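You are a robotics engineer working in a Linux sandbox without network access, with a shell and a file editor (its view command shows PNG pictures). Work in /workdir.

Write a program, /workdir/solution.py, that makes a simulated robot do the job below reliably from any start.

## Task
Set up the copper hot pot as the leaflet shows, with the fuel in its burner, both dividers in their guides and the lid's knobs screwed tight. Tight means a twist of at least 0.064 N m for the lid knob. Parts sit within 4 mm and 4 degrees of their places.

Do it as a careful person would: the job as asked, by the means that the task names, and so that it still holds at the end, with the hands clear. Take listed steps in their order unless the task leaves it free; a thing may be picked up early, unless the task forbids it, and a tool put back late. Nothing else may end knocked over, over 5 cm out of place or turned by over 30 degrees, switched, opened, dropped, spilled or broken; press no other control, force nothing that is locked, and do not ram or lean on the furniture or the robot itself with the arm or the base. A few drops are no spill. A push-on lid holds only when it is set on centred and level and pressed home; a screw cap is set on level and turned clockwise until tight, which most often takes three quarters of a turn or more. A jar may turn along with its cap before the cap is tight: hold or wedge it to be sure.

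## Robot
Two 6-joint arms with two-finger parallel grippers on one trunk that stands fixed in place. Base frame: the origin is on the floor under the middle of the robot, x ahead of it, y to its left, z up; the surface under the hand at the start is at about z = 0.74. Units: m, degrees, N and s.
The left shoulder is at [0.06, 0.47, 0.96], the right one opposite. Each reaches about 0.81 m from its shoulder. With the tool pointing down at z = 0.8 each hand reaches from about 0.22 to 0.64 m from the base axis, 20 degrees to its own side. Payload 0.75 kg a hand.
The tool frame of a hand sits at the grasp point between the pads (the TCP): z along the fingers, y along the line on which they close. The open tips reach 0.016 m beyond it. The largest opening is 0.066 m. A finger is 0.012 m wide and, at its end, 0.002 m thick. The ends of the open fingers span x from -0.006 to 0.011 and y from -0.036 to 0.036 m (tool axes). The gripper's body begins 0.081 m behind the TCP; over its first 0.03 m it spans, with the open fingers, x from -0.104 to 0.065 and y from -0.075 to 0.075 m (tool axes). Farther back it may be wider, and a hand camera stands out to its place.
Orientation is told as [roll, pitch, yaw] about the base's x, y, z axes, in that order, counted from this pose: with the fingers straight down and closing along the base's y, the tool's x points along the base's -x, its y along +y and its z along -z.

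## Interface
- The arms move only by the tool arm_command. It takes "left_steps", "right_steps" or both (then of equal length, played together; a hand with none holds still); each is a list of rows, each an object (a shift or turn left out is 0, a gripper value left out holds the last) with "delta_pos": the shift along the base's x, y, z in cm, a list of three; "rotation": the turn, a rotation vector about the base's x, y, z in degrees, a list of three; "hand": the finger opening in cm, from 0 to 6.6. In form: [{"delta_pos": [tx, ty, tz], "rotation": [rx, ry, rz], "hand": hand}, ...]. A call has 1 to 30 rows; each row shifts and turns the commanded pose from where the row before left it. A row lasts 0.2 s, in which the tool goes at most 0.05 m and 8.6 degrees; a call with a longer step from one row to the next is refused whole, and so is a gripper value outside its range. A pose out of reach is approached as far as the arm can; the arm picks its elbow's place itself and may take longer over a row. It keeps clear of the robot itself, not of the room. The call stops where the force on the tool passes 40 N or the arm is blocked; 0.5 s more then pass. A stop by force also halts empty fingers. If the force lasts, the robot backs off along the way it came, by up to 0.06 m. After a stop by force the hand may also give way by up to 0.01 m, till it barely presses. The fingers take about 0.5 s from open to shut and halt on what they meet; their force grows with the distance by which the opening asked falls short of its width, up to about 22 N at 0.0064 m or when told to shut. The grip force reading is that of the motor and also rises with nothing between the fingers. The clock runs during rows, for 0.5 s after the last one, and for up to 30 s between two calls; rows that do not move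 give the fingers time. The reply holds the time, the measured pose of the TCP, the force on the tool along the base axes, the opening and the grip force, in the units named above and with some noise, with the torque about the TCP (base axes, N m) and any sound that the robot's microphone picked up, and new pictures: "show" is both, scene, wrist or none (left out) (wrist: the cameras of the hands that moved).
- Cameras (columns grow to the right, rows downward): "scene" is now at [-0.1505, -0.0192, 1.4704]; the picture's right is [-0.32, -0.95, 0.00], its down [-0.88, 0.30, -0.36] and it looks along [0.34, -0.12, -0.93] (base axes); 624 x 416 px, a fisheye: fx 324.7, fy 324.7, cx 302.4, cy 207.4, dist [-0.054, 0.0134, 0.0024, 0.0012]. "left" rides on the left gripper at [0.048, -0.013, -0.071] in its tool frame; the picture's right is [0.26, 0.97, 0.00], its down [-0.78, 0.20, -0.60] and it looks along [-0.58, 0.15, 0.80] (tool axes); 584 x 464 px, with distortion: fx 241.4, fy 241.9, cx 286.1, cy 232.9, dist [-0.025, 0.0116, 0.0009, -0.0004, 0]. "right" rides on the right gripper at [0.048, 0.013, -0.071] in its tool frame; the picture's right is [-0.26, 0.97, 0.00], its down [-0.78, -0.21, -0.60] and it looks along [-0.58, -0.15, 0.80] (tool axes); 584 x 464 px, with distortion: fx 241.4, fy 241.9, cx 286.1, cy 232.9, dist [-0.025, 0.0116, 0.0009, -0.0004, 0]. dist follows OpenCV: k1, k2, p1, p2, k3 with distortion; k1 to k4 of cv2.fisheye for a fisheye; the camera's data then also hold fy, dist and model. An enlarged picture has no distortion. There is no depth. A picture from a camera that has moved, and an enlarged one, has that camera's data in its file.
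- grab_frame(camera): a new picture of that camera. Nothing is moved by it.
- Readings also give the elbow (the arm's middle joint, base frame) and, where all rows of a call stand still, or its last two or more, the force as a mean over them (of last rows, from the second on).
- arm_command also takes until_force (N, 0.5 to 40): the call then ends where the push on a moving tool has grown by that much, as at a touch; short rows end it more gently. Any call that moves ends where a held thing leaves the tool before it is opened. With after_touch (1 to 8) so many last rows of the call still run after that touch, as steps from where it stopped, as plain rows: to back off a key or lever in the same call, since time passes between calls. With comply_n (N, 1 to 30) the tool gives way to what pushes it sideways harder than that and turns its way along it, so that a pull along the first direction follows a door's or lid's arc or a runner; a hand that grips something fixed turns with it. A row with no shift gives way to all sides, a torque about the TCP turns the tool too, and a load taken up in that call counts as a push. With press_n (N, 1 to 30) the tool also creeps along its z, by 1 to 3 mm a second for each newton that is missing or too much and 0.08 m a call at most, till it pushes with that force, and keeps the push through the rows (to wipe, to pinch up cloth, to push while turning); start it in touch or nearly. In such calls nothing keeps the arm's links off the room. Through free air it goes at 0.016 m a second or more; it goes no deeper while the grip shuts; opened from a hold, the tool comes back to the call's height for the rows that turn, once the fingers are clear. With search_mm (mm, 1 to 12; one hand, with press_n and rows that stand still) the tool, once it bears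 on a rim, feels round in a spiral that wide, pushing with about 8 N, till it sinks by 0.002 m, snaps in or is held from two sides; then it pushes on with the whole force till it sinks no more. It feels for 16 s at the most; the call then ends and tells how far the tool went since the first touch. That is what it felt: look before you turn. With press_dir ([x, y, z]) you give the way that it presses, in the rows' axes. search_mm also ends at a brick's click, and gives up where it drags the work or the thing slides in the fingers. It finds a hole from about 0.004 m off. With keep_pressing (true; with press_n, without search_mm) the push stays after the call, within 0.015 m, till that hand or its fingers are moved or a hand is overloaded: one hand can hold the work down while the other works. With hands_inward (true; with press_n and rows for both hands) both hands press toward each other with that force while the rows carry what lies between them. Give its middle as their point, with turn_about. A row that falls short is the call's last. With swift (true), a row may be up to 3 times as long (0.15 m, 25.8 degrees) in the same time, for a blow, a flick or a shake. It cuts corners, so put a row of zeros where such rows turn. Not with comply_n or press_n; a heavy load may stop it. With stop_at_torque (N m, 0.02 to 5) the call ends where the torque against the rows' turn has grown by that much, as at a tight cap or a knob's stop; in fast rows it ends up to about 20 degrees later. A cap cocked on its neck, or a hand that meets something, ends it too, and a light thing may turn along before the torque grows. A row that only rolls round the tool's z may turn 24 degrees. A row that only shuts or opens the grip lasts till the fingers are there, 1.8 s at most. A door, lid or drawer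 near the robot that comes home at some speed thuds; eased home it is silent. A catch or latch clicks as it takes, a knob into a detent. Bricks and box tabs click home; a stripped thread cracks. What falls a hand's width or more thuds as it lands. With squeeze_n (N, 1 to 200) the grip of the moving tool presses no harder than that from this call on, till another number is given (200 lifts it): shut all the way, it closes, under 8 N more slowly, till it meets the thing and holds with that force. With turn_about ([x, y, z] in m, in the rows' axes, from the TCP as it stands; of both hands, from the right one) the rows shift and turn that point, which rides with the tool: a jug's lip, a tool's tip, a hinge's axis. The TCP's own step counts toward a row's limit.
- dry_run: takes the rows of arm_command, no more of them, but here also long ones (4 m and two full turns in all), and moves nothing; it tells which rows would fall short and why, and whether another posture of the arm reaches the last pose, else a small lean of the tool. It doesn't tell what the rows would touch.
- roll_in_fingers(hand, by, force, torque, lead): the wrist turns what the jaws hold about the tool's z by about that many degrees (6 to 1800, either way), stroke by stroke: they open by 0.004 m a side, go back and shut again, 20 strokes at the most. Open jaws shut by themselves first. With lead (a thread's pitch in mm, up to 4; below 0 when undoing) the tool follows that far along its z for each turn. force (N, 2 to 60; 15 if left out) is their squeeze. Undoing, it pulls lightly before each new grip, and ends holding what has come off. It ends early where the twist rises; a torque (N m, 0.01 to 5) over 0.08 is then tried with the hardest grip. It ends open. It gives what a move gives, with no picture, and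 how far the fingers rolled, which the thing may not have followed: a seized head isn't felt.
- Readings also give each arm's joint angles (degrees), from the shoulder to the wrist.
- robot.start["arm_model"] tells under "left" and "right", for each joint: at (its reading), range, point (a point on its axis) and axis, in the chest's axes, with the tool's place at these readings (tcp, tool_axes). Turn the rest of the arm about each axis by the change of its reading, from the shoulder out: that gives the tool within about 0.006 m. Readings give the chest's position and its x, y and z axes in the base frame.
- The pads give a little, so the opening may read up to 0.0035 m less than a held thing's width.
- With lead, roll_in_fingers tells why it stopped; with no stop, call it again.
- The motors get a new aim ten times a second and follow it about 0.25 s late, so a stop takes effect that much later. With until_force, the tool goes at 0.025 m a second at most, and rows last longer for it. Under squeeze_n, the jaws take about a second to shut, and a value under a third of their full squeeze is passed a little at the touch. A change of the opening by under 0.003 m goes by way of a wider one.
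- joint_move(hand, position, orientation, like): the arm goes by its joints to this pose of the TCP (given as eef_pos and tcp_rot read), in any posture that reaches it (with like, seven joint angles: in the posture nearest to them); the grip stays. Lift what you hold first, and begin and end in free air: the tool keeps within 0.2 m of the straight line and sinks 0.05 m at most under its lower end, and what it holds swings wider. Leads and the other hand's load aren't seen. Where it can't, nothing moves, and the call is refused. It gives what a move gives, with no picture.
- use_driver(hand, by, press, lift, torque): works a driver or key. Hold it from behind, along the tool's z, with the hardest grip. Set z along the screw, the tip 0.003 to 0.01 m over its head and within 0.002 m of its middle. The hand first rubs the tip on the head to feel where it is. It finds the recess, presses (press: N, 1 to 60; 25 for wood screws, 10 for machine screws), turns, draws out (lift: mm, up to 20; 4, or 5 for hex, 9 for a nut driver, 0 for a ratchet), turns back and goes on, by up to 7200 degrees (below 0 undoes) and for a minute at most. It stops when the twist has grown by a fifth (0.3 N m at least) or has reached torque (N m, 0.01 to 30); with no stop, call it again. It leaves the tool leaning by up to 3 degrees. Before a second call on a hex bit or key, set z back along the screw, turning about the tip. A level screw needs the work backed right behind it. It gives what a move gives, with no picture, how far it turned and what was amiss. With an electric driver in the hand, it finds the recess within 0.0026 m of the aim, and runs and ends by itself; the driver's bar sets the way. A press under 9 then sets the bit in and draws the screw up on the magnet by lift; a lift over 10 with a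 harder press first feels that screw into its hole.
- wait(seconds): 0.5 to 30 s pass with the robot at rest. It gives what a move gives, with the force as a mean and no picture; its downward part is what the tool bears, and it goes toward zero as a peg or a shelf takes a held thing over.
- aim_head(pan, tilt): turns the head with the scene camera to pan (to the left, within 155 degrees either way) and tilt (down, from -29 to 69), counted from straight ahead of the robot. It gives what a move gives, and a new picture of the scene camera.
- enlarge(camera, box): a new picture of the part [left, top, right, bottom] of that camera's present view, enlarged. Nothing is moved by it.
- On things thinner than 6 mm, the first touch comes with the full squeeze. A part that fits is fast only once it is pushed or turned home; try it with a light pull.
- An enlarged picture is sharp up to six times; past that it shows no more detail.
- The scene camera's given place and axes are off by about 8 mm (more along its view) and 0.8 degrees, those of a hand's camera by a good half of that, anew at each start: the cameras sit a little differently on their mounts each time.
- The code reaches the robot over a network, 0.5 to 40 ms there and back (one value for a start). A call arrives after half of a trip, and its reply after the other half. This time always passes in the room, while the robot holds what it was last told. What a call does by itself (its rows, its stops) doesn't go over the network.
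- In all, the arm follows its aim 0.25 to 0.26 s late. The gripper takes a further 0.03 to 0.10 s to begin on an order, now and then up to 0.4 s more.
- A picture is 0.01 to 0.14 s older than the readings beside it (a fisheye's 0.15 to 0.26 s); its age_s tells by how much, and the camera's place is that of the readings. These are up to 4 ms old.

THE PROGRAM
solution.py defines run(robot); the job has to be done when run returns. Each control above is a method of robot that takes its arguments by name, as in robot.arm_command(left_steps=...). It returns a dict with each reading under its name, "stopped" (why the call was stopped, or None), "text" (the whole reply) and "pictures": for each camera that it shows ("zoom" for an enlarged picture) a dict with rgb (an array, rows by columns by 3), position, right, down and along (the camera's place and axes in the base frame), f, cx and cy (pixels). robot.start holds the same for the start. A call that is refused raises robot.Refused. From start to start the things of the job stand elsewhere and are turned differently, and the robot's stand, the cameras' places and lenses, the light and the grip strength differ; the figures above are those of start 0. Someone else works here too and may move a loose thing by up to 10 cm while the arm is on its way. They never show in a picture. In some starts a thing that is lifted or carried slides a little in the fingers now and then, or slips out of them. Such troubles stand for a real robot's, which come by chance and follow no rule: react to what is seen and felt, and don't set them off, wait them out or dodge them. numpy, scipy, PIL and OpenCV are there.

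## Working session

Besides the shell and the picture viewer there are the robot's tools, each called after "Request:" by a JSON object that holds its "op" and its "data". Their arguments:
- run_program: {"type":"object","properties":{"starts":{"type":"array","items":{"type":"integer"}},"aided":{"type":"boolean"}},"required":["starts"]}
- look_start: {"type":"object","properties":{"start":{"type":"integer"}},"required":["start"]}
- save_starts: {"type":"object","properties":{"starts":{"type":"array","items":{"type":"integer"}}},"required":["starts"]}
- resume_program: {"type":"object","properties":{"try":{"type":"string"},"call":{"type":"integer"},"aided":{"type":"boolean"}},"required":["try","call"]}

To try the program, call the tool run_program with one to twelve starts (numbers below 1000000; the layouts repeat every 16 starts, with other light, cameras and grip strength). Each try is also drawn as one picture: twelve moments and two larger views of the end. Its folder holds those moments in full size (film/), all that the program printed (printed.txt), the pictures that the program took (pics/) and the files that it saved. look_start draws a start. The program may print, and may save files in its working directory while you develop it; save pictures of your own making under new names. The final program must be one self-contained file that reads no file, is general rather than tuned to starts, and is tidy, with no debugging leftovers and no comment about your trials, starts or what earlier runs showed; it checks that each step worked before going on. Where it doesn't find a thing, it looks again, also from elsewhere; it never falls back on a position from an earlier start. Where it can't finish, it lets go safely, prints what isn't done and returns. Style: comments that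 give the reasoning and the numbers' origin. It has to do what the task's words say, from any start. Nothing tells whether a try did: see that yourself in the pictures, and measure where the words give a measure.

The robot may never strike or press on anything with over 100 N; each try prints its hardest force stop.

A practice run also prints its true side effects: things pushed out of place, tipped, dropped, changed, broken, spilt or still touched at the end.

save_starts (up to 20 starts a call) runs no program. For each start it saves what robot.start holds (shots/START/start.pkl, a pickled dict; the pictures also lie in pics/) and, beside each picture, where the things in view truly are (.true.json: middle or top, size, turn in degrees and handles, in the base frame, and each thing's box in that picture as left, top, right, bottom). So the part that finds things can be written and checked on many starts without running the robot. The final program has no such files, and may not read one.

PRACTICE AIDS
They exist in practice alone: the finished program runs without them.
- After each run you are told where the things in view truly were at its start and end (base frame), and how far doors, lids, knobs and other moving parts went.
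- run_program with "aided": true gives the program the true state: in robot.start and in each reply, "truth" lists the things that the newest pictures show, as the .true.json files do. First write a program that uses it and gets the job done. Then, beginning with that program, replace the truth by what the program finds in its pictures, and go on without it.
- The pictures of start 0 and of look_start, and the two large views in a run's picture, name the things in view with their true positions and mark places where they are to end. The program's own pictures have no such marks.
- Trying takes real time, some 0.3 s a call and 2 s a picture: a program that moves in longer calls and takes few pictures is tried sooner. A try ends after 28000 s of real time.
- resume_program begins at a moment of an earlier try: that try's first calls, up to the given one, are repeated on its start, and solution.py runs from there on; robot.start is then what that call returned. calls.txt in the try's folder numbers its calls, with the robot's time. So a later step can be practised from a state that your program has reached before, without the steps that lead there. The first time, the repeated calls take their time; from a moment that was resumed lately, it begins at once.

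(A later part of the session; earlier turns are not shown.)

```bash
cd /workdir && cat src/40_arm.py
```

```text
# ---------------------------------------------------------------- the arms

FINGERS_DOWN = np.diag([-1.0, 1.0, -1.0])    # tool axes at roll = pitch = yaw = 0
TIP = np.array([3.7, 0.0, 16.0]) * MM        # the point between the fingertips, in tool axes
TIP_HALF_WIDTH = 4.9 * MM
JOINT_LOW = np.array([-150, -60, 16, -80, 18, -168]) * DEG         # inside the stops, and clear of
JOINT_HIGH = np.array([150, 76, 150, 80, 120, 168]) * DEG          # a straight elbow or wrist
LEAST_BEND = 11 * DEG
GIVE = 5 * DEG
TWIST_UNITS = np.array([MM] * 3 + [DEG] * 3)


def tool_pose(tips, yaw, tilt=0.0):
    """The tool with its fingertips at `tips`, pointing down and by `tilt` toward `yaw`."""
    return pose(tips, rot_z(yaw) @ rot_y(-tilt) @ FINGERS_DOWN) @ pose(-TIP)


@functools.lru_cache(None)
def finger_blocks(opening_mm, pad=0.0):
    """The two wedge-shaped fingers, grown by `pad` mm."""
    half, blocks = opening_mm / 2, []
    for s in (-1, 1):
        root = (-27 - pad, 27 + pad, s * (half + 6 - pad), s * (half + 31 + pad))
        end = (-1.2 - pad, 8.6 + pad, s * (half - 0.4 * pad), s * (half + 2 + pad))
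        blocks += [block(-52, 16 + pad, root, end), block(-72, -44, root)]
    return blocks


def fingertip_lines(opening):
    """The fingertips' outline as the hand's own camera sees it."""
    half, lines = opening / MM / 2, []
    for s in (-1, 1):
        lines += [Rod((8.8, s * (half + 2.4), 15), (13.1, s * (half + 11.3), -6)),
                  Rod((-1.55, s * (half + 0.1), 15), (-9.0, s * (half + 2.1), -6)),
                  Rod((0.3, s * half, 16), (7.1, s * half, 16))]
    return lines


HAND_BLOCKS = [block(-98, -72, (-22, 20, -75, 75)),        # rail
               block(-215, -84, (-40, 32, -30, 30)),       # motors and wrist
               block(-136, -92, (-108, -40, -24, 24))]     # bracket opposite the camera
CAMERA_BLOCK = block(-92, -70, (20, 64, -25, 25))

HAND_SKIN = np.vstack([solid.skin(14 * MM) for solid in HAND_BLOCKS + [CAMERA_BLOCK]])
FOREARM_SKIN = block(-300, 25, (-30, 30, -35, 35)).skin(25 * MM)    # from the wrist, z away from the elbow


@functools.lru_cache(None)
def finger_skin(opening_mm):
    points = np.vstack([solid.skin(5 * MM) for solid in finger_blocks(opening_mm)])
    return points[(points[:, 2] > -15 * MM) | (np.arange(len(points)) % 4 == 0)]


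class Trouble(Exception):
    """A step did not work out."""


class Arm:
    """One arm: where its hand truly is, and how to get it somewhere in spite of friction."""

    # Expected sizes of the errors of the readings: joint zeros, gravity sag and gear error
    # (degrees), then shift (mm) and turn (degrees) of the shoulder and of the tool.
    ERROR_SIZES = np.array([1, 1, 1, 3, 3, 2] + [0, 1, 1, 1, 1, 0] + [0.4] * 6
                           + [8, 8, 8, 0.6, 0.6, 0.6] + [5, 5, 8, 1, 1, 1], float)

    def __init__(self, robot, side):
        self.robot, self.side = robot, side
        model = robot.start["arm_model"][side]
        points = np.array(model["point"])
        self.shoulder = points[1] + robot.start["chest position"]
        self.links = length(np.diff([points[1], points[3], points[5], model["tcp"]], axis=0))
        self.hand = Body(np.eye(4), middle=(0, 0, -0.1), span=0.17)
        self.errors, self.unknown, self.sightings = np.zeros(len(self.ERROR_SIZES)), np.eye(len(self.ERROR_SIZES)), []
        self.fix, self.fixed_at = np.zeros(6), np.zeros(6)
        self.held, self.hold, self.load = None, None, 0.0
        self.note(robot.start)
        self.aim, self.bias = self.q.copy(), np.zeros(6)
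        self.mount = self.camera_mount(robot.start["pictures"][side])
        self.sign = np.sign(self.shoulder[1])
        # At rest the hand is high and far out, where it hides nothing from the head's camera.
        self.rest = self.backward(tool_pose([0.30, 0.58 * self.sign, 1.0], 24 * DEG * self.sign))

    def camera_mount(self, picture):
        """Where the camera truly sits on the hand, from the way it sees the fingertips."""
        told = inverse(self.forward(self.q)) @ told_pose(picture)
        tips, camera = Body(np.eye(4), fingertip_lines(self.opening)), Body(told)
        view, fits = View(picture, camera, np.eye(4)), []
        for depth in np.arange(-8, 9, 4) * MM:
            camera.T = start = told @ pose(depth * UP)
            outline = Outline(view, tips, gap=2)
            for shift in likely_shifts([outline], 40, 2):
                camera.T = start @ pose([*(-shift * length(TIP - camera.at) / view.focal), 0])
                fit_poses([(view, tips)], [Belief(camera, spread(6, 0.5), told)], slacks=(5, 3, 1.5, 1))
                fits.append((Outline(view, tips, gap=2).match(), camera.T))
        match, T = max(fits, key=lambda fit: fit[0])
        return T if match > 0.45 else told

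    # -- kinematics

    def forward(self, q):
        """The tool's pose as read at joint angles q."""
        upper = rot_z(q[0]) @ rot_y(q[1])
        fore = upper @ rot_y(q[2])
        tool = fore @ rot_z(q[3]) @ rot_y(q[4]) @ rot_z(q[5])
        return pose(self.shoulder + self.links @ [upper[:, 2], fore[:, 2], tool[:, 2]], tool)

    def backward(self, T, least_bend=0.0):
        """The elbow-up joint angles at which the tool reads T; a stretched arm if too far."""
        upper, fore, _ = self.links
        wrist = self.wrist(T)
        bend = np.arccos(np.clip((wrist @ wrist - upper ** 2 - fore ** 2) / (2 * upper * fore), -1, 1))
        bend = max(bend, least_bend)
        swing = np.arctan2(wrist[1], wrist[0])
        lean = (np.arctan2(length(wrist[:2]), wrist[2])
                - np.arctan2(fore * np.sin(bend), upper + fore * np.cos(bend)))
        W = (rot_z(swing) @ rot_y(lean + bend)).T @ T[:3, :3]
        return np.array([swing, lean, bend, np.arctan2(W[1, 2], W[0, 2]),
                         np.arccos(np.clip(W[2, 2], -1, 1)), np.arctan2(W[2, 1], -W[2, 0])])

    def gravity(self, q):
        """The arm's own weight on each joint; 1 is a typical load."""
        fore = rot_y(q[1] + q[2])
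        pointing = (fore @ rot_z(q[3]) @ rot_y(q[4]))[:, 2]
        elbow = self.links[0] * np.sin(q[1])
        beyond = self.links[1] * fore[0, 2] + 0.1 * pointing[0]
        droop = np.array([-pointing[1], pointing[0], 0])
        return np.array([0, (elbow + 0.7 * beyond) / 0.42, beyond / 0.3, droop @ fore[:, 2],
                         droop @ (fore @ rot_z(q[3]))[:, 1], 0])

    def modelled(self, q, errors):
        zero, sag, gear, shoulder, tool = errors.reshape(5, 6)
        T = shifted(self.forward(q + (zero + sag * self.gravity(q) + gear * q) * DEG), -self.shoulder)
        return (nudged(pose(self.shoulder), shoulder * TWIST_UNITS) @ T
                @ nudged(np.eye(4), tool * TWIST_UNITS))

    def true_pose(self, q):
        """The model, plus what it missed at the last look; that counts only near that posture."""
        away = (q - self.fixed_at) / (np.array([25, 35, 50, 60, 60, 90]) * DEG)
        return nudged(self.modelled(q, self.errors), self.fix * np.exp(-(away @ away) ** 2))

    def wrist(self, T):
        return T[:3, 3] - self.links[2] * T[:3, 2] - self.shoulder

    def nearest_joints(self, T, rounds=3, give=GIVE):
        """The joint readings that put the hand truly at T. Where the arm is too short for that,
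        the fingers lean outward by up to `give`, and beyond that it falls short."""
        q = self.backward(T, LEAST_BEND)
        for _ in range(rounds):
            read = self.forward(q) @ inverse(self.true_pose(q)) @ T
            wrist = self.wrist(read)
            missing = length(wrist) - self.links[:2].sum() * np.cos(JOINT_LOW[2] / 2 + DEG)
            if missing > 0:
                lever = np.cross(read[:3, 2], unit(wrist)) * (self.links[2] + TIP[2])
                lean = unit(lever) * min(missing / length(lever), give)
                read = nudged(read @ pose(TIP), np.r_[0, 0, 0, lean]) @ pose(-TIP)
            q = self.backward(read, LEAST_BEND)
        return q

    def strain(self, T, give=0.0):
        """How awkward it is to hold the hand at T: 1 near a joint's limit, infinite past it."""
        if length(self.wrist(T)) > self.links[:2].sum() + 0.04:
            return np.inf
        q = self.nearest_joints(T, 1, give)
        room = np.minimum(q - JOINT_LOW, JOINT_HIGH - q) / (np.array([10, 10, 22, 70, 30, 110]) * DEG)
        return np.inf if room.min() < 0 else float((np.clip(1 - room, 0, 1) ** 2).sum())

    def error_slopes(self):
        now = self.modelled(self.q, self.errors)
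        return np.array([twist_between(now, self.modelled(self.q, self.errors + 0.01 * step))
                         for step in np.diag(self.ERROR_SIZES)]).T / 0.01

    def doubt(self):
        """The covariance of the hand's pose before a look: from what is not yet learnt, and from
        what the model leaves out, which is about 1.5 mm and half a degree."""
        slopes = self.error_slopes()
        return slopes @ self.unknown @ slopes.T + spread(1.5 + 0.2 * self.load, 0.6)

    def learn(self, covariance):
        """Take in that the hand was seen at hand.T, and refit the errors of the readings."""
        whiten = np.linalg.inv(np.linalg.cholesky(covariance + spread(0.7, 0.2)))
        if self.load < 2:
            older = [s for s in self.sightings if np.abs(s[0] - self.q).max() > 3 * DEG]
            self.sightings = older[-50:] + [(self.q, self.hand.T, whiten, whiten @ self.error_slopes())]
            for _ in range(3):
                normal = np.eye(len(self.errors))
                pull = -self.errors / np.maximum(self.ERROR_SIZES, 1e-9)
                for q, T, scale, rows in self.sightings:
                    miss = scale @ twist_between(self.modelled(q, self.errors), T)
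                    weight = 1 / np.sqrt(1 + miss @ miss / 12)    # one bad look must not spoil it
                    normal += weight * rows.T @ rows
                    pull += weight * rows.T @ miss
                self.unknown = np.linalg.inv(normal)
                self.errors = self.errors + self.ERROR_SIZES * (self.unknown @ pull)
        self.fix = twist_between(self.modelled(self.q, self.errors), self.hand.T)
        self.fixed_at = self.q

    def bearing(self, point):
        return np.arctan2(point[1] - self.shoulder[1], point[0] - self.shoulder[0])

    # -- moving

    def note(self, reply):
        self.reply = reply
        axes = Rotation.from_euler("xyz", reply[self.side + "_tcp_rot"], degrees=True).as_matrix()
        self.q = self.backward(pose(reply[self.side + "_eef_pos"], axes @ FINGERS_DOWN))
        self.opening = reply[self.side + "_opening"]
        self.hand.T = self.true_pose(self.q)
        self.hand.solids = finger_blocks(round(self.opening / MM), 1.5) + HAND_BLOCKS
        if self.held is not None:
            self.held.T = self.hand.T @ self.hold

    def sag(self, q):
        """How far the middle of each joint's dead band lies beyond its aim. The shoulder gives way
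        to the arm's weight by 1.75 degrees, and to a load by 0.29 more for each N m."""
        reach = length((self.forward(q)[:3, 3] - self.shoulder)[:2])
        shoulder = 1.75 * self.gravity(q)[1] + 0.29 * self.load * reach
        return np.array([0, shoulder, 0.03 * self.load, 0, 0.2, 0]) * DEG + self.bias

    def stiction(self, q):
        """Half the width of each joint's dead band."""
        return np.array([0.15, 0.35 + 0.9 * self.gravity(q)[1] + 0.03 * self.load, 0.3, 0.2, 0.22, 0.22]) * DEG

    def jump(self, q):
        """Go by the joints through free air; afterwards the aim is known exactly."""
        T = self.forward(q)
        angles = Rotation.from_matrix(T[:3, :3] @ FINGERS_DOWN).as_euler("xyz", degrees=True)
        self.note(self.robot.joint_move(hand=self.side, position=T[:3, 3].tolist(),
                                        orientation=angles.tolist()))
        self.aim = q.copy()

    def play(self, aims, opening=None, **options):
        """Send joint aims as rows, one each or more where a row would be too long.
        The fingers move in the last two."""
        rows = []
        for aim in aims:
            step = twist_between(self.forward(self.aim), self.forward(aim))
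            count = int(max(length(step[:3]) / 0.049, length(step[3:]) / (8.4 * DEG))) + 1
            rows += [{"delta_pos": (step[:3] * 100 / count).tolist(), "rotation": (step[3:] / DEG / count).tolist()}
                     for _ in range(count)]
            self.aim = aim
        for row in rows[-2:] if opening is not None else ():
            row["hand"] = float(np.clip(opening * 100, 0, 6.6))
        for first in range(0, len(rows), 30):
            steps = {self.side + "_steps": rows[first:first + 30]}
            self.note(self.robot.arm_command(**steps, **options))
            if self.reply["stopped"]:
                self.aim = self.q.copy()
                raise Trouble(f"the {self.side} arm was {self.reply['stopped']}")

    def glide(self, *poses, step=8 * MM, opening=None, touching=False):
        """Go straight from pose to pose; it ends within 1 to 3 mm of the last.

        Each joint's aim leads it by its dead band, and is then relaxed to the band's middle.
        What is missed in free air is allowed for from then on.
        """
        path = [self.q]
        for start, end in zip((self.hand.T,) + poses, poses):
            twist = twist_between(start, end)
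            count = int(max(length(twist[:3]) / step, length(twist[3:]) / (8 * DEG))) + 1
            path += [self.nearest_joints(nudged(start, twist * k / count)) for k in range(1, count + 1)]
        aims = [q - self.sag(q) + np.clip((q - before) / (0.02 * DEG), -1, 1) * self.stiction(q)
                for before, q in zip(path, path[1:])]
        self.play(aims + [aims[-1], path[-1] - self.sag(path[-1])], opening)
        if not touching:
            self.bias = np.clip(self.bias + np.clip(0.5 * (self.q - path[-1]), -0.4 * DEG, 0.4 * DEG), -1.5 * DEG, 1.5 * DEG)

    def settle(self, T, across=0.5, up=1.2, turn=1.0, point=TIP, pulses=12):
        """Bring `point` of the tool to where T has it, within so many mm and degrees.

        A steady push makes a joint stick and then jump. So each joint gets a pulse of one row
        to the edge of its dead band and is relaxed to the middle again, where it does not creep.
        It gives up where something is in the way.
        """
        goal, band = T @ pose(point), self.stiction(self.q)
        for pulse in range(pulses + 1):
            now = self.hand.T @ pose(point)
            miss = twist_between(now, goal)
            if (length(miss[:2]) < across * MM and abs(miss[2]) < up * MM
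                    and length(miss[3:]) < turn * DEG):
                return True
            slopes = np.array([twist_between(now, self.true_pose(self.q + 1e-5 * e) @ pose(point))
                               for e in np.eye(6)]).T / 1e-5
            lag = self.aim + self.sag(self.q) - self.q
            if pulse == pulses or length(slopes[:3] @ (lag - np.clip(lag, -1.5 * band, 1.5 * band))) > 7 * MM:
                return False
            weight = 2 / (np.array([across, across, up, turn, turn, turn]) * TWIST_UNITS)
            freedom = np.array([1, 1, 2, 2, 2, 4]) * DEG
            for _ in range(2):
                system = np.vstack([slopes * weight[:, None], np.diag(1 / freedom)])
                step = np.linalg.lstsq(system, np.r_[miss * weight, np.zeros(6)], rcond=None)[0]
                if abs(miss[2]) < 0.8 * up * MM and abs(step[1]) < 0.15 * DEG:
                    freedom[1] /= 300    # the shoulder is the coarsest: leave it alone if possible
            middle = self.aim + 0.85 * step
            self.play([middle + np.clip(step / (0.04 * DEG), -1, 1) * band, middle])

    def view(self):
        """A picture from the hand, taken at rest along with new readings."""
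        self.play([self.aim], show="wrist")
        return View(self.reply["pictures"][self.side], self.hand, self.mount)

    def relax(self):
        """Aim at where the arm is, so that it pushes on nothing."""
        self.play([self.q - self.sag(self.q)])

    def grip(self, opening, rows=2, **options):
        self.play([self.aim] * rows, opening, **options)
```

```bash
cd /workdir && cat src/50_table.py src/60_planning.py
```

```text
# ---------------------------------------------------------------- the map of the table

AREA = np.array([[0.14, -0.70], [0.92, 0.76]])    # corners of what the arms reach, and a bit more
# At its true pose 0.5 to 0.9 of a part's outline lies on edges; at a wrong one 0.05 to 0.4.
GONE, SEEN, SURE = 0.28, 0.46, 0.62


def cells_over(low, high, cell):
    return [np.array([x, y, TABLE]) for x in np.arange(low[0] + cell / 2, high[0], cell)
            for y in np.arange(low[1] + cell / 2, high[1], cell)]


class Table:
    """Where everything is. The head stays still, so its camera ties the map together;
    each picture from a hand tells where that hand truly is among the things."""

    def __init__(self, robot, arms):
        self.robot, self.arms = robot, arms
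        self.parts = [Part(kind, np.eye(4)) for kind in LEAFLET_ORDER]
        for part in self.parts:
            part.lost = True
        self.trays, self.furniture, self.edge = [], [PLATE], None
        robot.aim_head(pan=0, tilt=52)    # this puts the whole table in the middle of the picture
        picture = robot.grab_frame(camera="scene")["pictures"]["scene"]
        self.head = Body(told_pose(picture))
        self.wide_view = View(picture, self.head, np.eye(4))

    def part(self, kind):
        return next(p for p in self.parts if p.kind is kind)

    @property
    def known(self):
        return [p for p in self.parts if not p.lost]

    @property
    def stack(self):
        return [p for p in self.parts if p.seated]

    @property
    def racks(self):
        return [thing for thing in self.furniture if thing.kind is RACK]

    @property
    def screens(self):
        """Everything that can hide something else."""
        return [arm.hand for arm in self.arms] + self.known + self.furniture

    def obstacles(self, but=None):
        return [b for b in self.known + self.furniture + self.trays if b is not but]

    def into_trays(self, place):
        """How far a place lies inside a tray's outline; negative outside."""
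        return max((TRAY_HALF - np.abs(apply(inverse(t.T), place)[:2])).min() for t in self.trays) if self.trays else -1

    def into_table(self, place):
        return cv2.pointPolygonTest(self.edge, (float(place[0]), float(place[1])), True)

    def floor_at(self, place):
        return np.array([place[0], place[1], TABLE + TRAY_FLOOR * (self.into_trays(place) > 0)])

    # -- the head's camera

    def zoom(self, middle, size):
        corner = np.clip(np.round(middle - size / 2), 0, self.wide_view.size - size).astype(int)
        box = [*corner.tolist(), *(corner + size).tolist()]
        picture = self.robot.enlarge(camera="scene", box=box)["pictures"]["zoom"]
        return View(picture, self.head, inverse(told_pose(self.wide_view.picture)) @ told_pose(picture))

    def close_up(self, point):
        return self.zoom(self.wide_view.project(point), 96)

    def finder(self, low, high):
        """Photograph an area in tiles of 124 pixels, which are enlarged five times."""
        pixels = self.wide_view.project(np.array(cells_over(low, high, 0.02)))
        first, last = pixels.min(0) - 5, pixels.max(0) + 5
        counts = np.ceil((last - first) / 118).astype(int)
        tiles = [self.zoom(first + (last - first) * (np.array(index) + 0.5) / counts, 124)
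                 for index in np.ndindex(*counts)]
        return Finder(overhead(tiles, low, high))

    def find_furniture(self, finder):
        """The trays, the rack and the leaflet, which all face the robot, and the table's edge."""
        self.trays, self.furniture = [], [PLATE]
        turns = [rot_z(a * DEG) for a in range(-21, 22, 3)]
        for tray in finder.guesses(TRAY, turns, cells_over(*AREA, 0.2), 0.2, 10 * MM, 30):
            if len(self.trays) < 2 and all(length(tray.at - other.at) > 0.3 for other in self.trays):
                if finder.refine(tray, [], (14, 8, 4, 2), tilt=0.1) > 0.15:
                    self.trays.append(tray)
        on_trays = [self.floor_at(c) for c in cells_over(*AREA, 0.07) if self.into_trays(c) > 0]
        for kind, cells, cell, step in ((LEAFLET, cells_over(*AREA, 0.2), 0.2, 5 * MM), (RACK, on_trays, 0.09, 3 * MM)):
            fits = [(finder.refine(guess, [], (8, 4, 2), tilt=0.1), guess)
                    for guess in finder.guesses(kind, turns, cells, cell, step)]
            self.furniture += [thing for match, thing in sorted(fits, key=lambda f: -f[0])[:1] if match > 0.25]
        marble = cv2.morphologyEx((finder.materials["marble"][::4, ::4] > 0.5).astype(np.uint8),
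                                  cv2.MORPH_OPEN, np.ones((5, 5)))
        rows, columns = np.nonzero(marble)
        points = finder.ground(4 * np.stack([columns, rows], 1))
        marble[rows, columns] = ~PLATE.hides(points - [8 * MM, 0, 0], self.head.at)
        labels = ndimage.label(marble)[0][rows, columns]
        large = (np.bincount(labels) > 0.08 * len(labels))[labels] & (labels > 0)
        self.edge = cv2.convexHull(points[large, :2].astype(np.float32))

    def candidates(self, finder, kind, turns, cells, cell):
        """Fitted poses of a kind of part, each with how well it fits."""
        fits = []
        for guess in finder.guesses(kind, turns, cells, cell, count=8):
            if all(length(guess.centre - other.centre) > 4 * MM or len(turns) > 1 for _, other in fits):
                guess.T = resting(kind, guess.T[:3, :3], self.floor_at(guess.centre))
                if kind in (POT, LID):
                    finder.refine(guess, self.screens, (6, 4, 2))
                    finder.turn_to_fit(guess)
                fits.append((finder.refine(guess, self.screens, (5, 3, 2, 1.5)), guess))
        return fits

    def recognise(self, finder, low, high):
        """Look for the lost parts, standing upright; the large ones first, since their
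        rings and holes look like the small ones."""
        cells = [self.floor_at(c) for c in cells_over(low, high, 0.06)]
        for large in (True, False):
            fits = []
            for kind in dict.fromkeys(p.kind for p in self.parts if p.lost and (p.kind.radius > 0.05) == large):
                if kind is DIVIDER:
                    slots = [Part(kind, rack.T @ slot) for rack in self.racks for slot in RACK_SLOTS]
                    fits += [(finder.refine(guess, self.screens, colour=False) + 0.1, guess) for guess in slots]
                else:
                    fits += self.candidates(finder, kind, [np.eye(3)], cells, 0.06)
            self.adopt(fits)

    def adopt(self, fits):
        for match, guess in sorted(fits, key=lambda fit: -fit[0]):
            part = next((p for p in self.parts if p.lost and p.kind is guess.kind), None)
            if part and match > SEEN and all(overlap(guess, other) < 5 * MM for other in self.known):
                part.T, part.anchor, part.lost = guess.T, guess.T, False

    def level_head(self, view):
        """Correct the told pose of the head's camera: the parts stand level on a known height."""
        beliefs = [Belief(self.head, spread((1, 1, 12), (1.5, 1.5, 0.1)))]
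        for part in self.known:
            T = resting(part.kind, rot_z(yaw_of(part.T)), self.floor_at(part.at))
            beliefs.append(Belief(part, spread((50, 50, 0.5), (0.5, 0.5, 3)), T))
        fit_poses([(view, p) for p in self.known], beliefs, self.screens, (4, 3, 2, 1.5, 1))
        for part in self.known:
            part.anchor = part.T

    def survey(self):
        """Make the map, in two rounds, since the first only serves to level the camera."""
        finder = self.finder(*AREA)
        for _ in range(2):
            for part in self.parts:
                part.lost = True
            self.find_furniture(finder)
            self.recognise(finder, *AREA)
            if self.known:
                self.level_head(finder.view)

    def update(self):
        """Check the map against new pictures, and find again what has moved."""
        finder = self.finder(*AREA)
        for part in self.known:
            if not part.seated and all(part is not arm.held for arm in self.arms):
                part.lost = finder.refine(part, self.screens, colour=part.kind is not DIVIDER) < SEEN
                part.anchor = part.T
        self.recognise(finder, *AREA)

    # -- the hands' cameras

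    def locate_hand(self, arm, view, marks):
        """Set the hand's pose so that its picture shows the marks where the map has them.
        Tells the covariance, or None where too little is in sight."""
        hand, doubt = arm.hand, arm.doubt()
        belief, root = Belief(hand, doubt), np.linalg.cholesky(doubt)
        outlines = outlines_of([(view, mark) for mark in marks], self.screens, 7)
        if not outlines:
            return None
        pairs = [(view, o.body) for o in outlines]
        points = np.vstack([apply(o.body.T, o.points) for o in outlines])
        middle, slopes = view.project(points).mean(0), []
        for twist in root.T:
            hand.T = nudged(belief.T, 0.01 * twist)
            slopes.append((view.project(points).mean(0) - middle) / 0.01)
        reach = min(3.5 * np.linalg.norm(slopes, 2), 70)
        best = (4.0, belief.T, None)
        for offset in likely_shifts(outlines, reach, 3 if reach < 35 else 5):
            hand.T = nudged(belief.T, root @ (offset @ np.linalg.pinv(slopes)))
            covariance = fit_poses(pairs, [belief], self.screens, (7, 5, 3, 2, 1.2)[2 * (reach < 35):])[hand]
            outlines = outlines_of(pairs, self.screens)
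            best = max(best, (evidence(outlines) - length(belief.misses()) ** 2 / 2, hand.T, covariance),
                       key=lambda b: b[0])
            if best[0] > 25 and matched(outlines) > SURE:
                break
        hand.T = best[1]
        return best[2]

    def refit(self, views, beliefs, guesses):
        """Fit the part of the first belief: where it is expected, and unless that fits well, at the
        likeliest of the guesses too. Keeps the best fit, and tells how well it matches."""
        own, part = beliefs[0], beliefs[0].body
        pairs, expected = [(view, part) for view in views], own.T
        first = {belief.body: belief.body.T for belief in beliefs}

        def starts():
            yield expected, (2, 1.4, 1)
            yield expected, (6, 4, 2.5, 1.5, 1)
            for body, T in first.items():
                body.T = T
            outlines = outlines_of(pairs, self.screens)
            for T in likely_poses(outlines, guesses()) if outlines else ():
                yield expected @ inverse(first[part]) @ T, (3, 2, 1.4, 1)

        best = (-np.inf,)
        for tries, (own.T, slacks) in enumerate(starts()):
            for body, T in first.items():
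                body.T = T
            part.T = own.expected
            fit_poses(pairs, beliefs, self.screens, slacks)
            outlines = outlines_of(pairs, self.screens)
            score = evidence(outlines) - min(tries, 2) - sum(length(b.misses()) ** 2 / 2 for b in beliefs)
            if score > best[0] and (not tries or matched(outlines) > SEEN):
                best = score, matched(outlines), {body: body.T for body in first}
            if all(outline.match() > SURE for outline in outlines):
                break
        for body, T in best[2].items():
            body.T = T
        return best[1]

    def locate_held(self, arm, views, doubt):
        """A part may slide along the pads or pivot between them."""
        part, hand = arm.held, arm.hand
        part.T = hand.T @ arm.hold
        pivot = hand.T @ pose(TIP)
        frame, offset = shifted(pivot, -part.at), inverse(pivot) @ part.T

        def slides():
            return [pivot @ pose([x * MM, 0, z * MM], rot_y(a * DEG)) @ offset
                    for x in range(-8, 9, 2) for z in range(-6, 13, 2) for a in range(-21, 22, 3)]

        beliefs = [Belief(part, spread((2.5, 0.5, 2.5), (1.5, 4, 1.5), frame), parent=hand), Belief(hand, doubt)]
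        if self.refit(views, beliefs, slides) < GONE:
            hand.T = beliefs[1].T
            part.T = hand.T @ arm.hold
        return Belief(part, spread((1.5, 0.4, 1.5), (1, 2, 1), frame), parent=hand)

    def locate_loose(self, part, views, may_lean):
        """A part may have been nudged; one just set down may also have caught on a rim."""
        T, kind = part.T, part.kind
        starts = [T @ pose(0, rot_z(a * DEG)) for a in ((0,) if kind.is_round else (0, -4, 4, -8, 8))]
        if may_lean:
            starts += [shifted(T, 7 * MM * UP)] + [nudged(T, np.r_[0, 0, rise, turn[:3, 0] * rise / kind.radius])
                                                   for rise in (2 * MM, 4 * MM) for turn in TURNS[::4]]

        def nudges():
            return [shifted(start, [x * MM, y * MM, 0]) for start in starts
                    for x in range(-14, 15, 2) for y in range(-14, 15, 2)]

        doubt = spread(3, (2, 2, 4)) if may_lean else spread((3, 3, 0.4), (0.4, 0.4, 4))
        self.refit(views, [Belief(part, doubt)], nudges)
        return Belief(part, doubt)

    def look(self, arm, target=None, with_head=False, doubtful=False):
        """Measure the hand, what it holds and the parts near it against each other.
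        The target is searched for round its place on the map; if `doubtful`, also raised or leaning."""
        views = [arm.view()]
        if with_head:
            views.append(self.close_up((2 * target.centre + (arm.held or target).centre) / 3))
        free = [arm.held] * bool(arm.held) + [target] * bool(doubtful)
        marks = [p for p in self.known + self.racks if p not in free and length(p.at - arm.hand.at) < 0.4]
        beliefs = [Belief(arm.hand, arm.doubt())]
        located = self.locate_hand(arm, views[0], marks)
        if arm.held:
            doubt = arm.doubt() if located is None else located + spread(0.5, 0.1)
            beliefs.append(self.locate_held(arm, views, doubt))
        if doubtful:
            beliefs.append(self.locate_loose(target, views, may_lean=True))
        elif target and not target.seated and self.shown(target, views) < SURE:
            self.locate_loose(target, views, may_lean=False)
            if length(target.at - target.anchor[:3, 3]) > 2.5 * MM:
                target.anchor = target.T
        pairs = [(o.view, o.body) for o in outlines_of(itertools.product(views, marks), self.screens)
                 if evidence([o]) > 1.5 or o.body is target]
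        beliefs += [Belief(p, spread((1.2, 1.2, 0.4), (0.4, 0.4, 1.5)), p.anchor)
                    for p in dict.fromkeys(body for _, body in pairs)]
        pairs += itertools.product(views, free)
        covariance = fit_poses(pairs, beliefs, self.screens, (2, 1.4, 1))[arm.hand]
        if arm.held:
            arm.hold = inverse(arm.hand.T) @ arm.held.T
        if located is not None or (with_head and arm.held):
            arm.learn(covariance)
        arm.note(arm.reply)
        return views

    def shown(self, part, views):
        """How well the best of the views shows a part where the map has it."""
        return max((o.match() for o in outlines_of([(v, part) for v in views], self.screens) if len(o) > 15), default=0)

    def make_sure(self, part, views):
        """In the hand's shadow a part may not show; then the head's camera is asked."""
        if self.shown(part, views) < GONE + 0.08 and self.shown(part, [self.close_up(part.centre)]) < SEEN:
            raise Trouble(f"the {part.kind.name} is not where it was")


# ---------------------------------------------------------------- planning

EASY = 3.0       # the effort of a move that needs no second thought


class Relief:
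    """The heights of some bodies as seen from above, grown by each of four margins."""

    CELL = 1.5 * MM
    MARGINS = np.array([1, 3, 6, 11])    # in cells
    CORNER, SHAPE = np.array([0.0, -0.9]), np.array([660, 1200])

    def __init__(self, bodies):
        heights = np.full(self.SHAPE, TABLE, np.float32)
        for body in bodies:
            points = apply(body.T, body.kind.fine_skin)
            np.maximum.at(heights.ravel(), self.cells(points), points[:, 2].astype(np.float32))
        discs = [cv2.getStructuringElement(cv2.MORPH_ELLIPSE, (2 * m + 1, 2 * m + 1)) for m in self.MARGINS]
        self.grown = np.stack([cv2.dilate(heights, disc).ravel() for disc in discs], 1)

    def cells(self, points):
        index = np.clip(((points[:, :2] - self.CORNER) / self.CELL).astype(int), 0, self.SHAPE - 1)
        return index[:, 0] * self.SHAPE[1] + index[:, 1]

    def lifts(self, points):
        """How far the points have to rise to keep each margin."""
        return (self.grown[self.cells(points)] - points[:, 2:]).max(0) + self.MARGINS * self.CELL


def arm_skin(arm, T):
    """Points on the hand, without its fingers, and under the forearm."""
    q = arm.backward(T)
    fore = pose(arm.shoulder + arm.wrist(T), rot_z(q[0]) @ rot_y(q[1] + q[2]))
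    return np.vstack([apply(T, HAND_SKIN), apply(fore, FOREARM_SKIN)])


def grasps(kind, lean=None):
    """The ways to hold a part, as the tool's poses in its frame, but for turns about its axis."""
    lean = kind.lean if lean is None else lean
    sides = TURNS[::12] if kind.grip[1] else TURNS[:1]    # a wall is pinched with either finger inside
    return [pose(kind.grip + [x * MM, 0, TIP_HALF_WIDTH * abs(np.sin(tilt * DEG))]) @ side
            @ tool_pose(0, 0, tilt * DEG)
            for tilt in (0, 10, 20, 30, 40, 50, 60, -10, -20) if abs(tilt) <= lean
            for x in ((0, -7, 7) if kind is DIVIDER else (0,)) for side in sides]


def effort(arm, relief, kind, T, grasp, give=0.0):
    """The price of holding a part at T, and of getting there from above: for a joint near its
    limit, for leaning fingers, a close shave or a blocked view. It is infinite where it cannot be done."""
    tool = T @ grasp
    lean = np.arccos(np.clip(-tool[2, 2], -1, 1))
    price = np.inf if lean > 63 * DEG or abs(tool[2, 1]) > 0.3 else arm.strain(tool, give)
    if price == np.inf:
        return price
    fingers = relief.lifts(apply(tool, finger_skin(round(kind.opening / MM))))
    body = relief.lifts(arm_skin(arm, tool))
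    price += np.array([np.inf, 1.2, 0.3, 0])[fingers > 0].sum() + np.array([np.inf, 4, 1.2, 0.3])[body > 0].sum()
    if price < np.inf:
        price += 2.5 * (relief.lifts(apply(tool, np.linspace(TIP, arm.mount[:3, 3], 12)[2:]))[0] > 0)
        rise = max(fingers[-1], body[-1], relief.lifts(apply(T, kind.skin))[-1])
        price += 0.7 * arm.strain(shifted(tool, rise * UP), 0.7 * GIVE + give)
    off_middle = abs((apply(grasp, TIP) - kind.middle) @ np.cross(grasp[:3, 1], UP))
    return price + (lean / (35 * DEG)) ** 2 + off_middle / (30 * MM)


def efforts(arms, relief, kind, T, ways):
    """The effort for each arm, each way to hold a part at T, and each turn of that about its axis."""
    return np.array([[[effort(arm, relief, kind, T @ turn, way) for turn in TURNS] for way in ways] for arm in arms])


def best_move(kind, picks, places, free):
    """The least effort of picking and placing with one grasp, and its index among the picks.
    If `free`, the part may end turned any way; else only by half a turn."""
    total = picks + np.min([np.roll(places, turn, 2) for turn in range(0, 24, 1 if free else 12)], 0)
    if kind is DIVIDER:
        total[..., np.arange(24) % 12 > 0] = np.inf
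    return total.min(), np.unravel_index(total.argmin(), total.shape)


def route(arm, table, goal, opening):
    """Poses that lead the hand over everything to `goal`, or to above it.

    The wrist swings about the shoulder, and what is held stays level. It is carried no higher
    than needed, and round things rather than over them, so that a slip does little harm.
    """
    def polar(T):
        wrist = arm.wrist(T)
        swing, heading = np.arctan2(wrist[1], wrist[0]), np.arctan2(-T[0, 1], T[1, 1])
        roll = -arm.backward(T)[5]
        return (np.array([swing, length(wrist[:2]), wrist[2], roll + wrapped(heading - swing - roll)]),
                pose(0, rot_z(-heading) @ T[:3, :3]))

    (first, first_lean), (last, last_lean) = polar(arm.hand.T), polar(goal)
    change = twist_between(first_lean, last_lean)
    relief, own = Relief(table.obstacles(but=arm.held)), finger_skin(round(opening / MM))
    if arm.held:
        own = np.vstack([own, apply(arm.hold, arm.held.kind.skin)])
    step, spare, slope = (14 * MM, 4 * MM, 1.5) if arm.held else (25 * MM, 20 * MM, 0.8)
    routes = []
    for bow in (0, -0.05, 0.05, -0.1, 0.1, -0.16):
        way = length((last - first) * [max(first[1], last[1]) + 0.05, 1, 0, 0.13]) + 0.2 * length(change)
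        count = int((way + abs(bow)) / step) + 2
        poses, needs = [], []
        for share in np.linspace(0, 1, count):
            swing, reach, height, roll = first + share * (last - first)
            wrist = arm.shoulder + rot_z(swing) @ [reach + bow * np.sin(np.pi * share), 0, height]
            T = pose(wrist, rot_z(swing + roll)) @ nudged(first_lean, share * change) @ pose(arm.links[2] * UP)
            poses.append(T)
            needs.append(T[2, 3] + spare + relief.lifts(np.vstack([apply(T, own), arm_skin(arm, T)]))[-1])
        needs[0], needs[-1] = max(needs[0], poses[0][2, 3]), max(needs[-1], goal[2, 3])
        apart = np.abs(np.arange(count) - np.arange(count)[:, None])
        heights = (np.array(needs) - slope * step * (apart - 1).clip(0)).max(1)    # the arm cuts corners
        poses = [shifted(T, (z - T[2, 3]) * UP) for T, z in zip(poses, heights)]
        price = sum(T[2, 3] - TABLE + 0.05 + (arm.strain(T, GIVE) == np.inf)
                    + 0.5 * bool(arm.held and table.into_table(T[:3, 3]) < 0.04) for T in poses)
        routes.append((price, poses))
    return min(routes, key=lambda entry: entry[0])[1]
```

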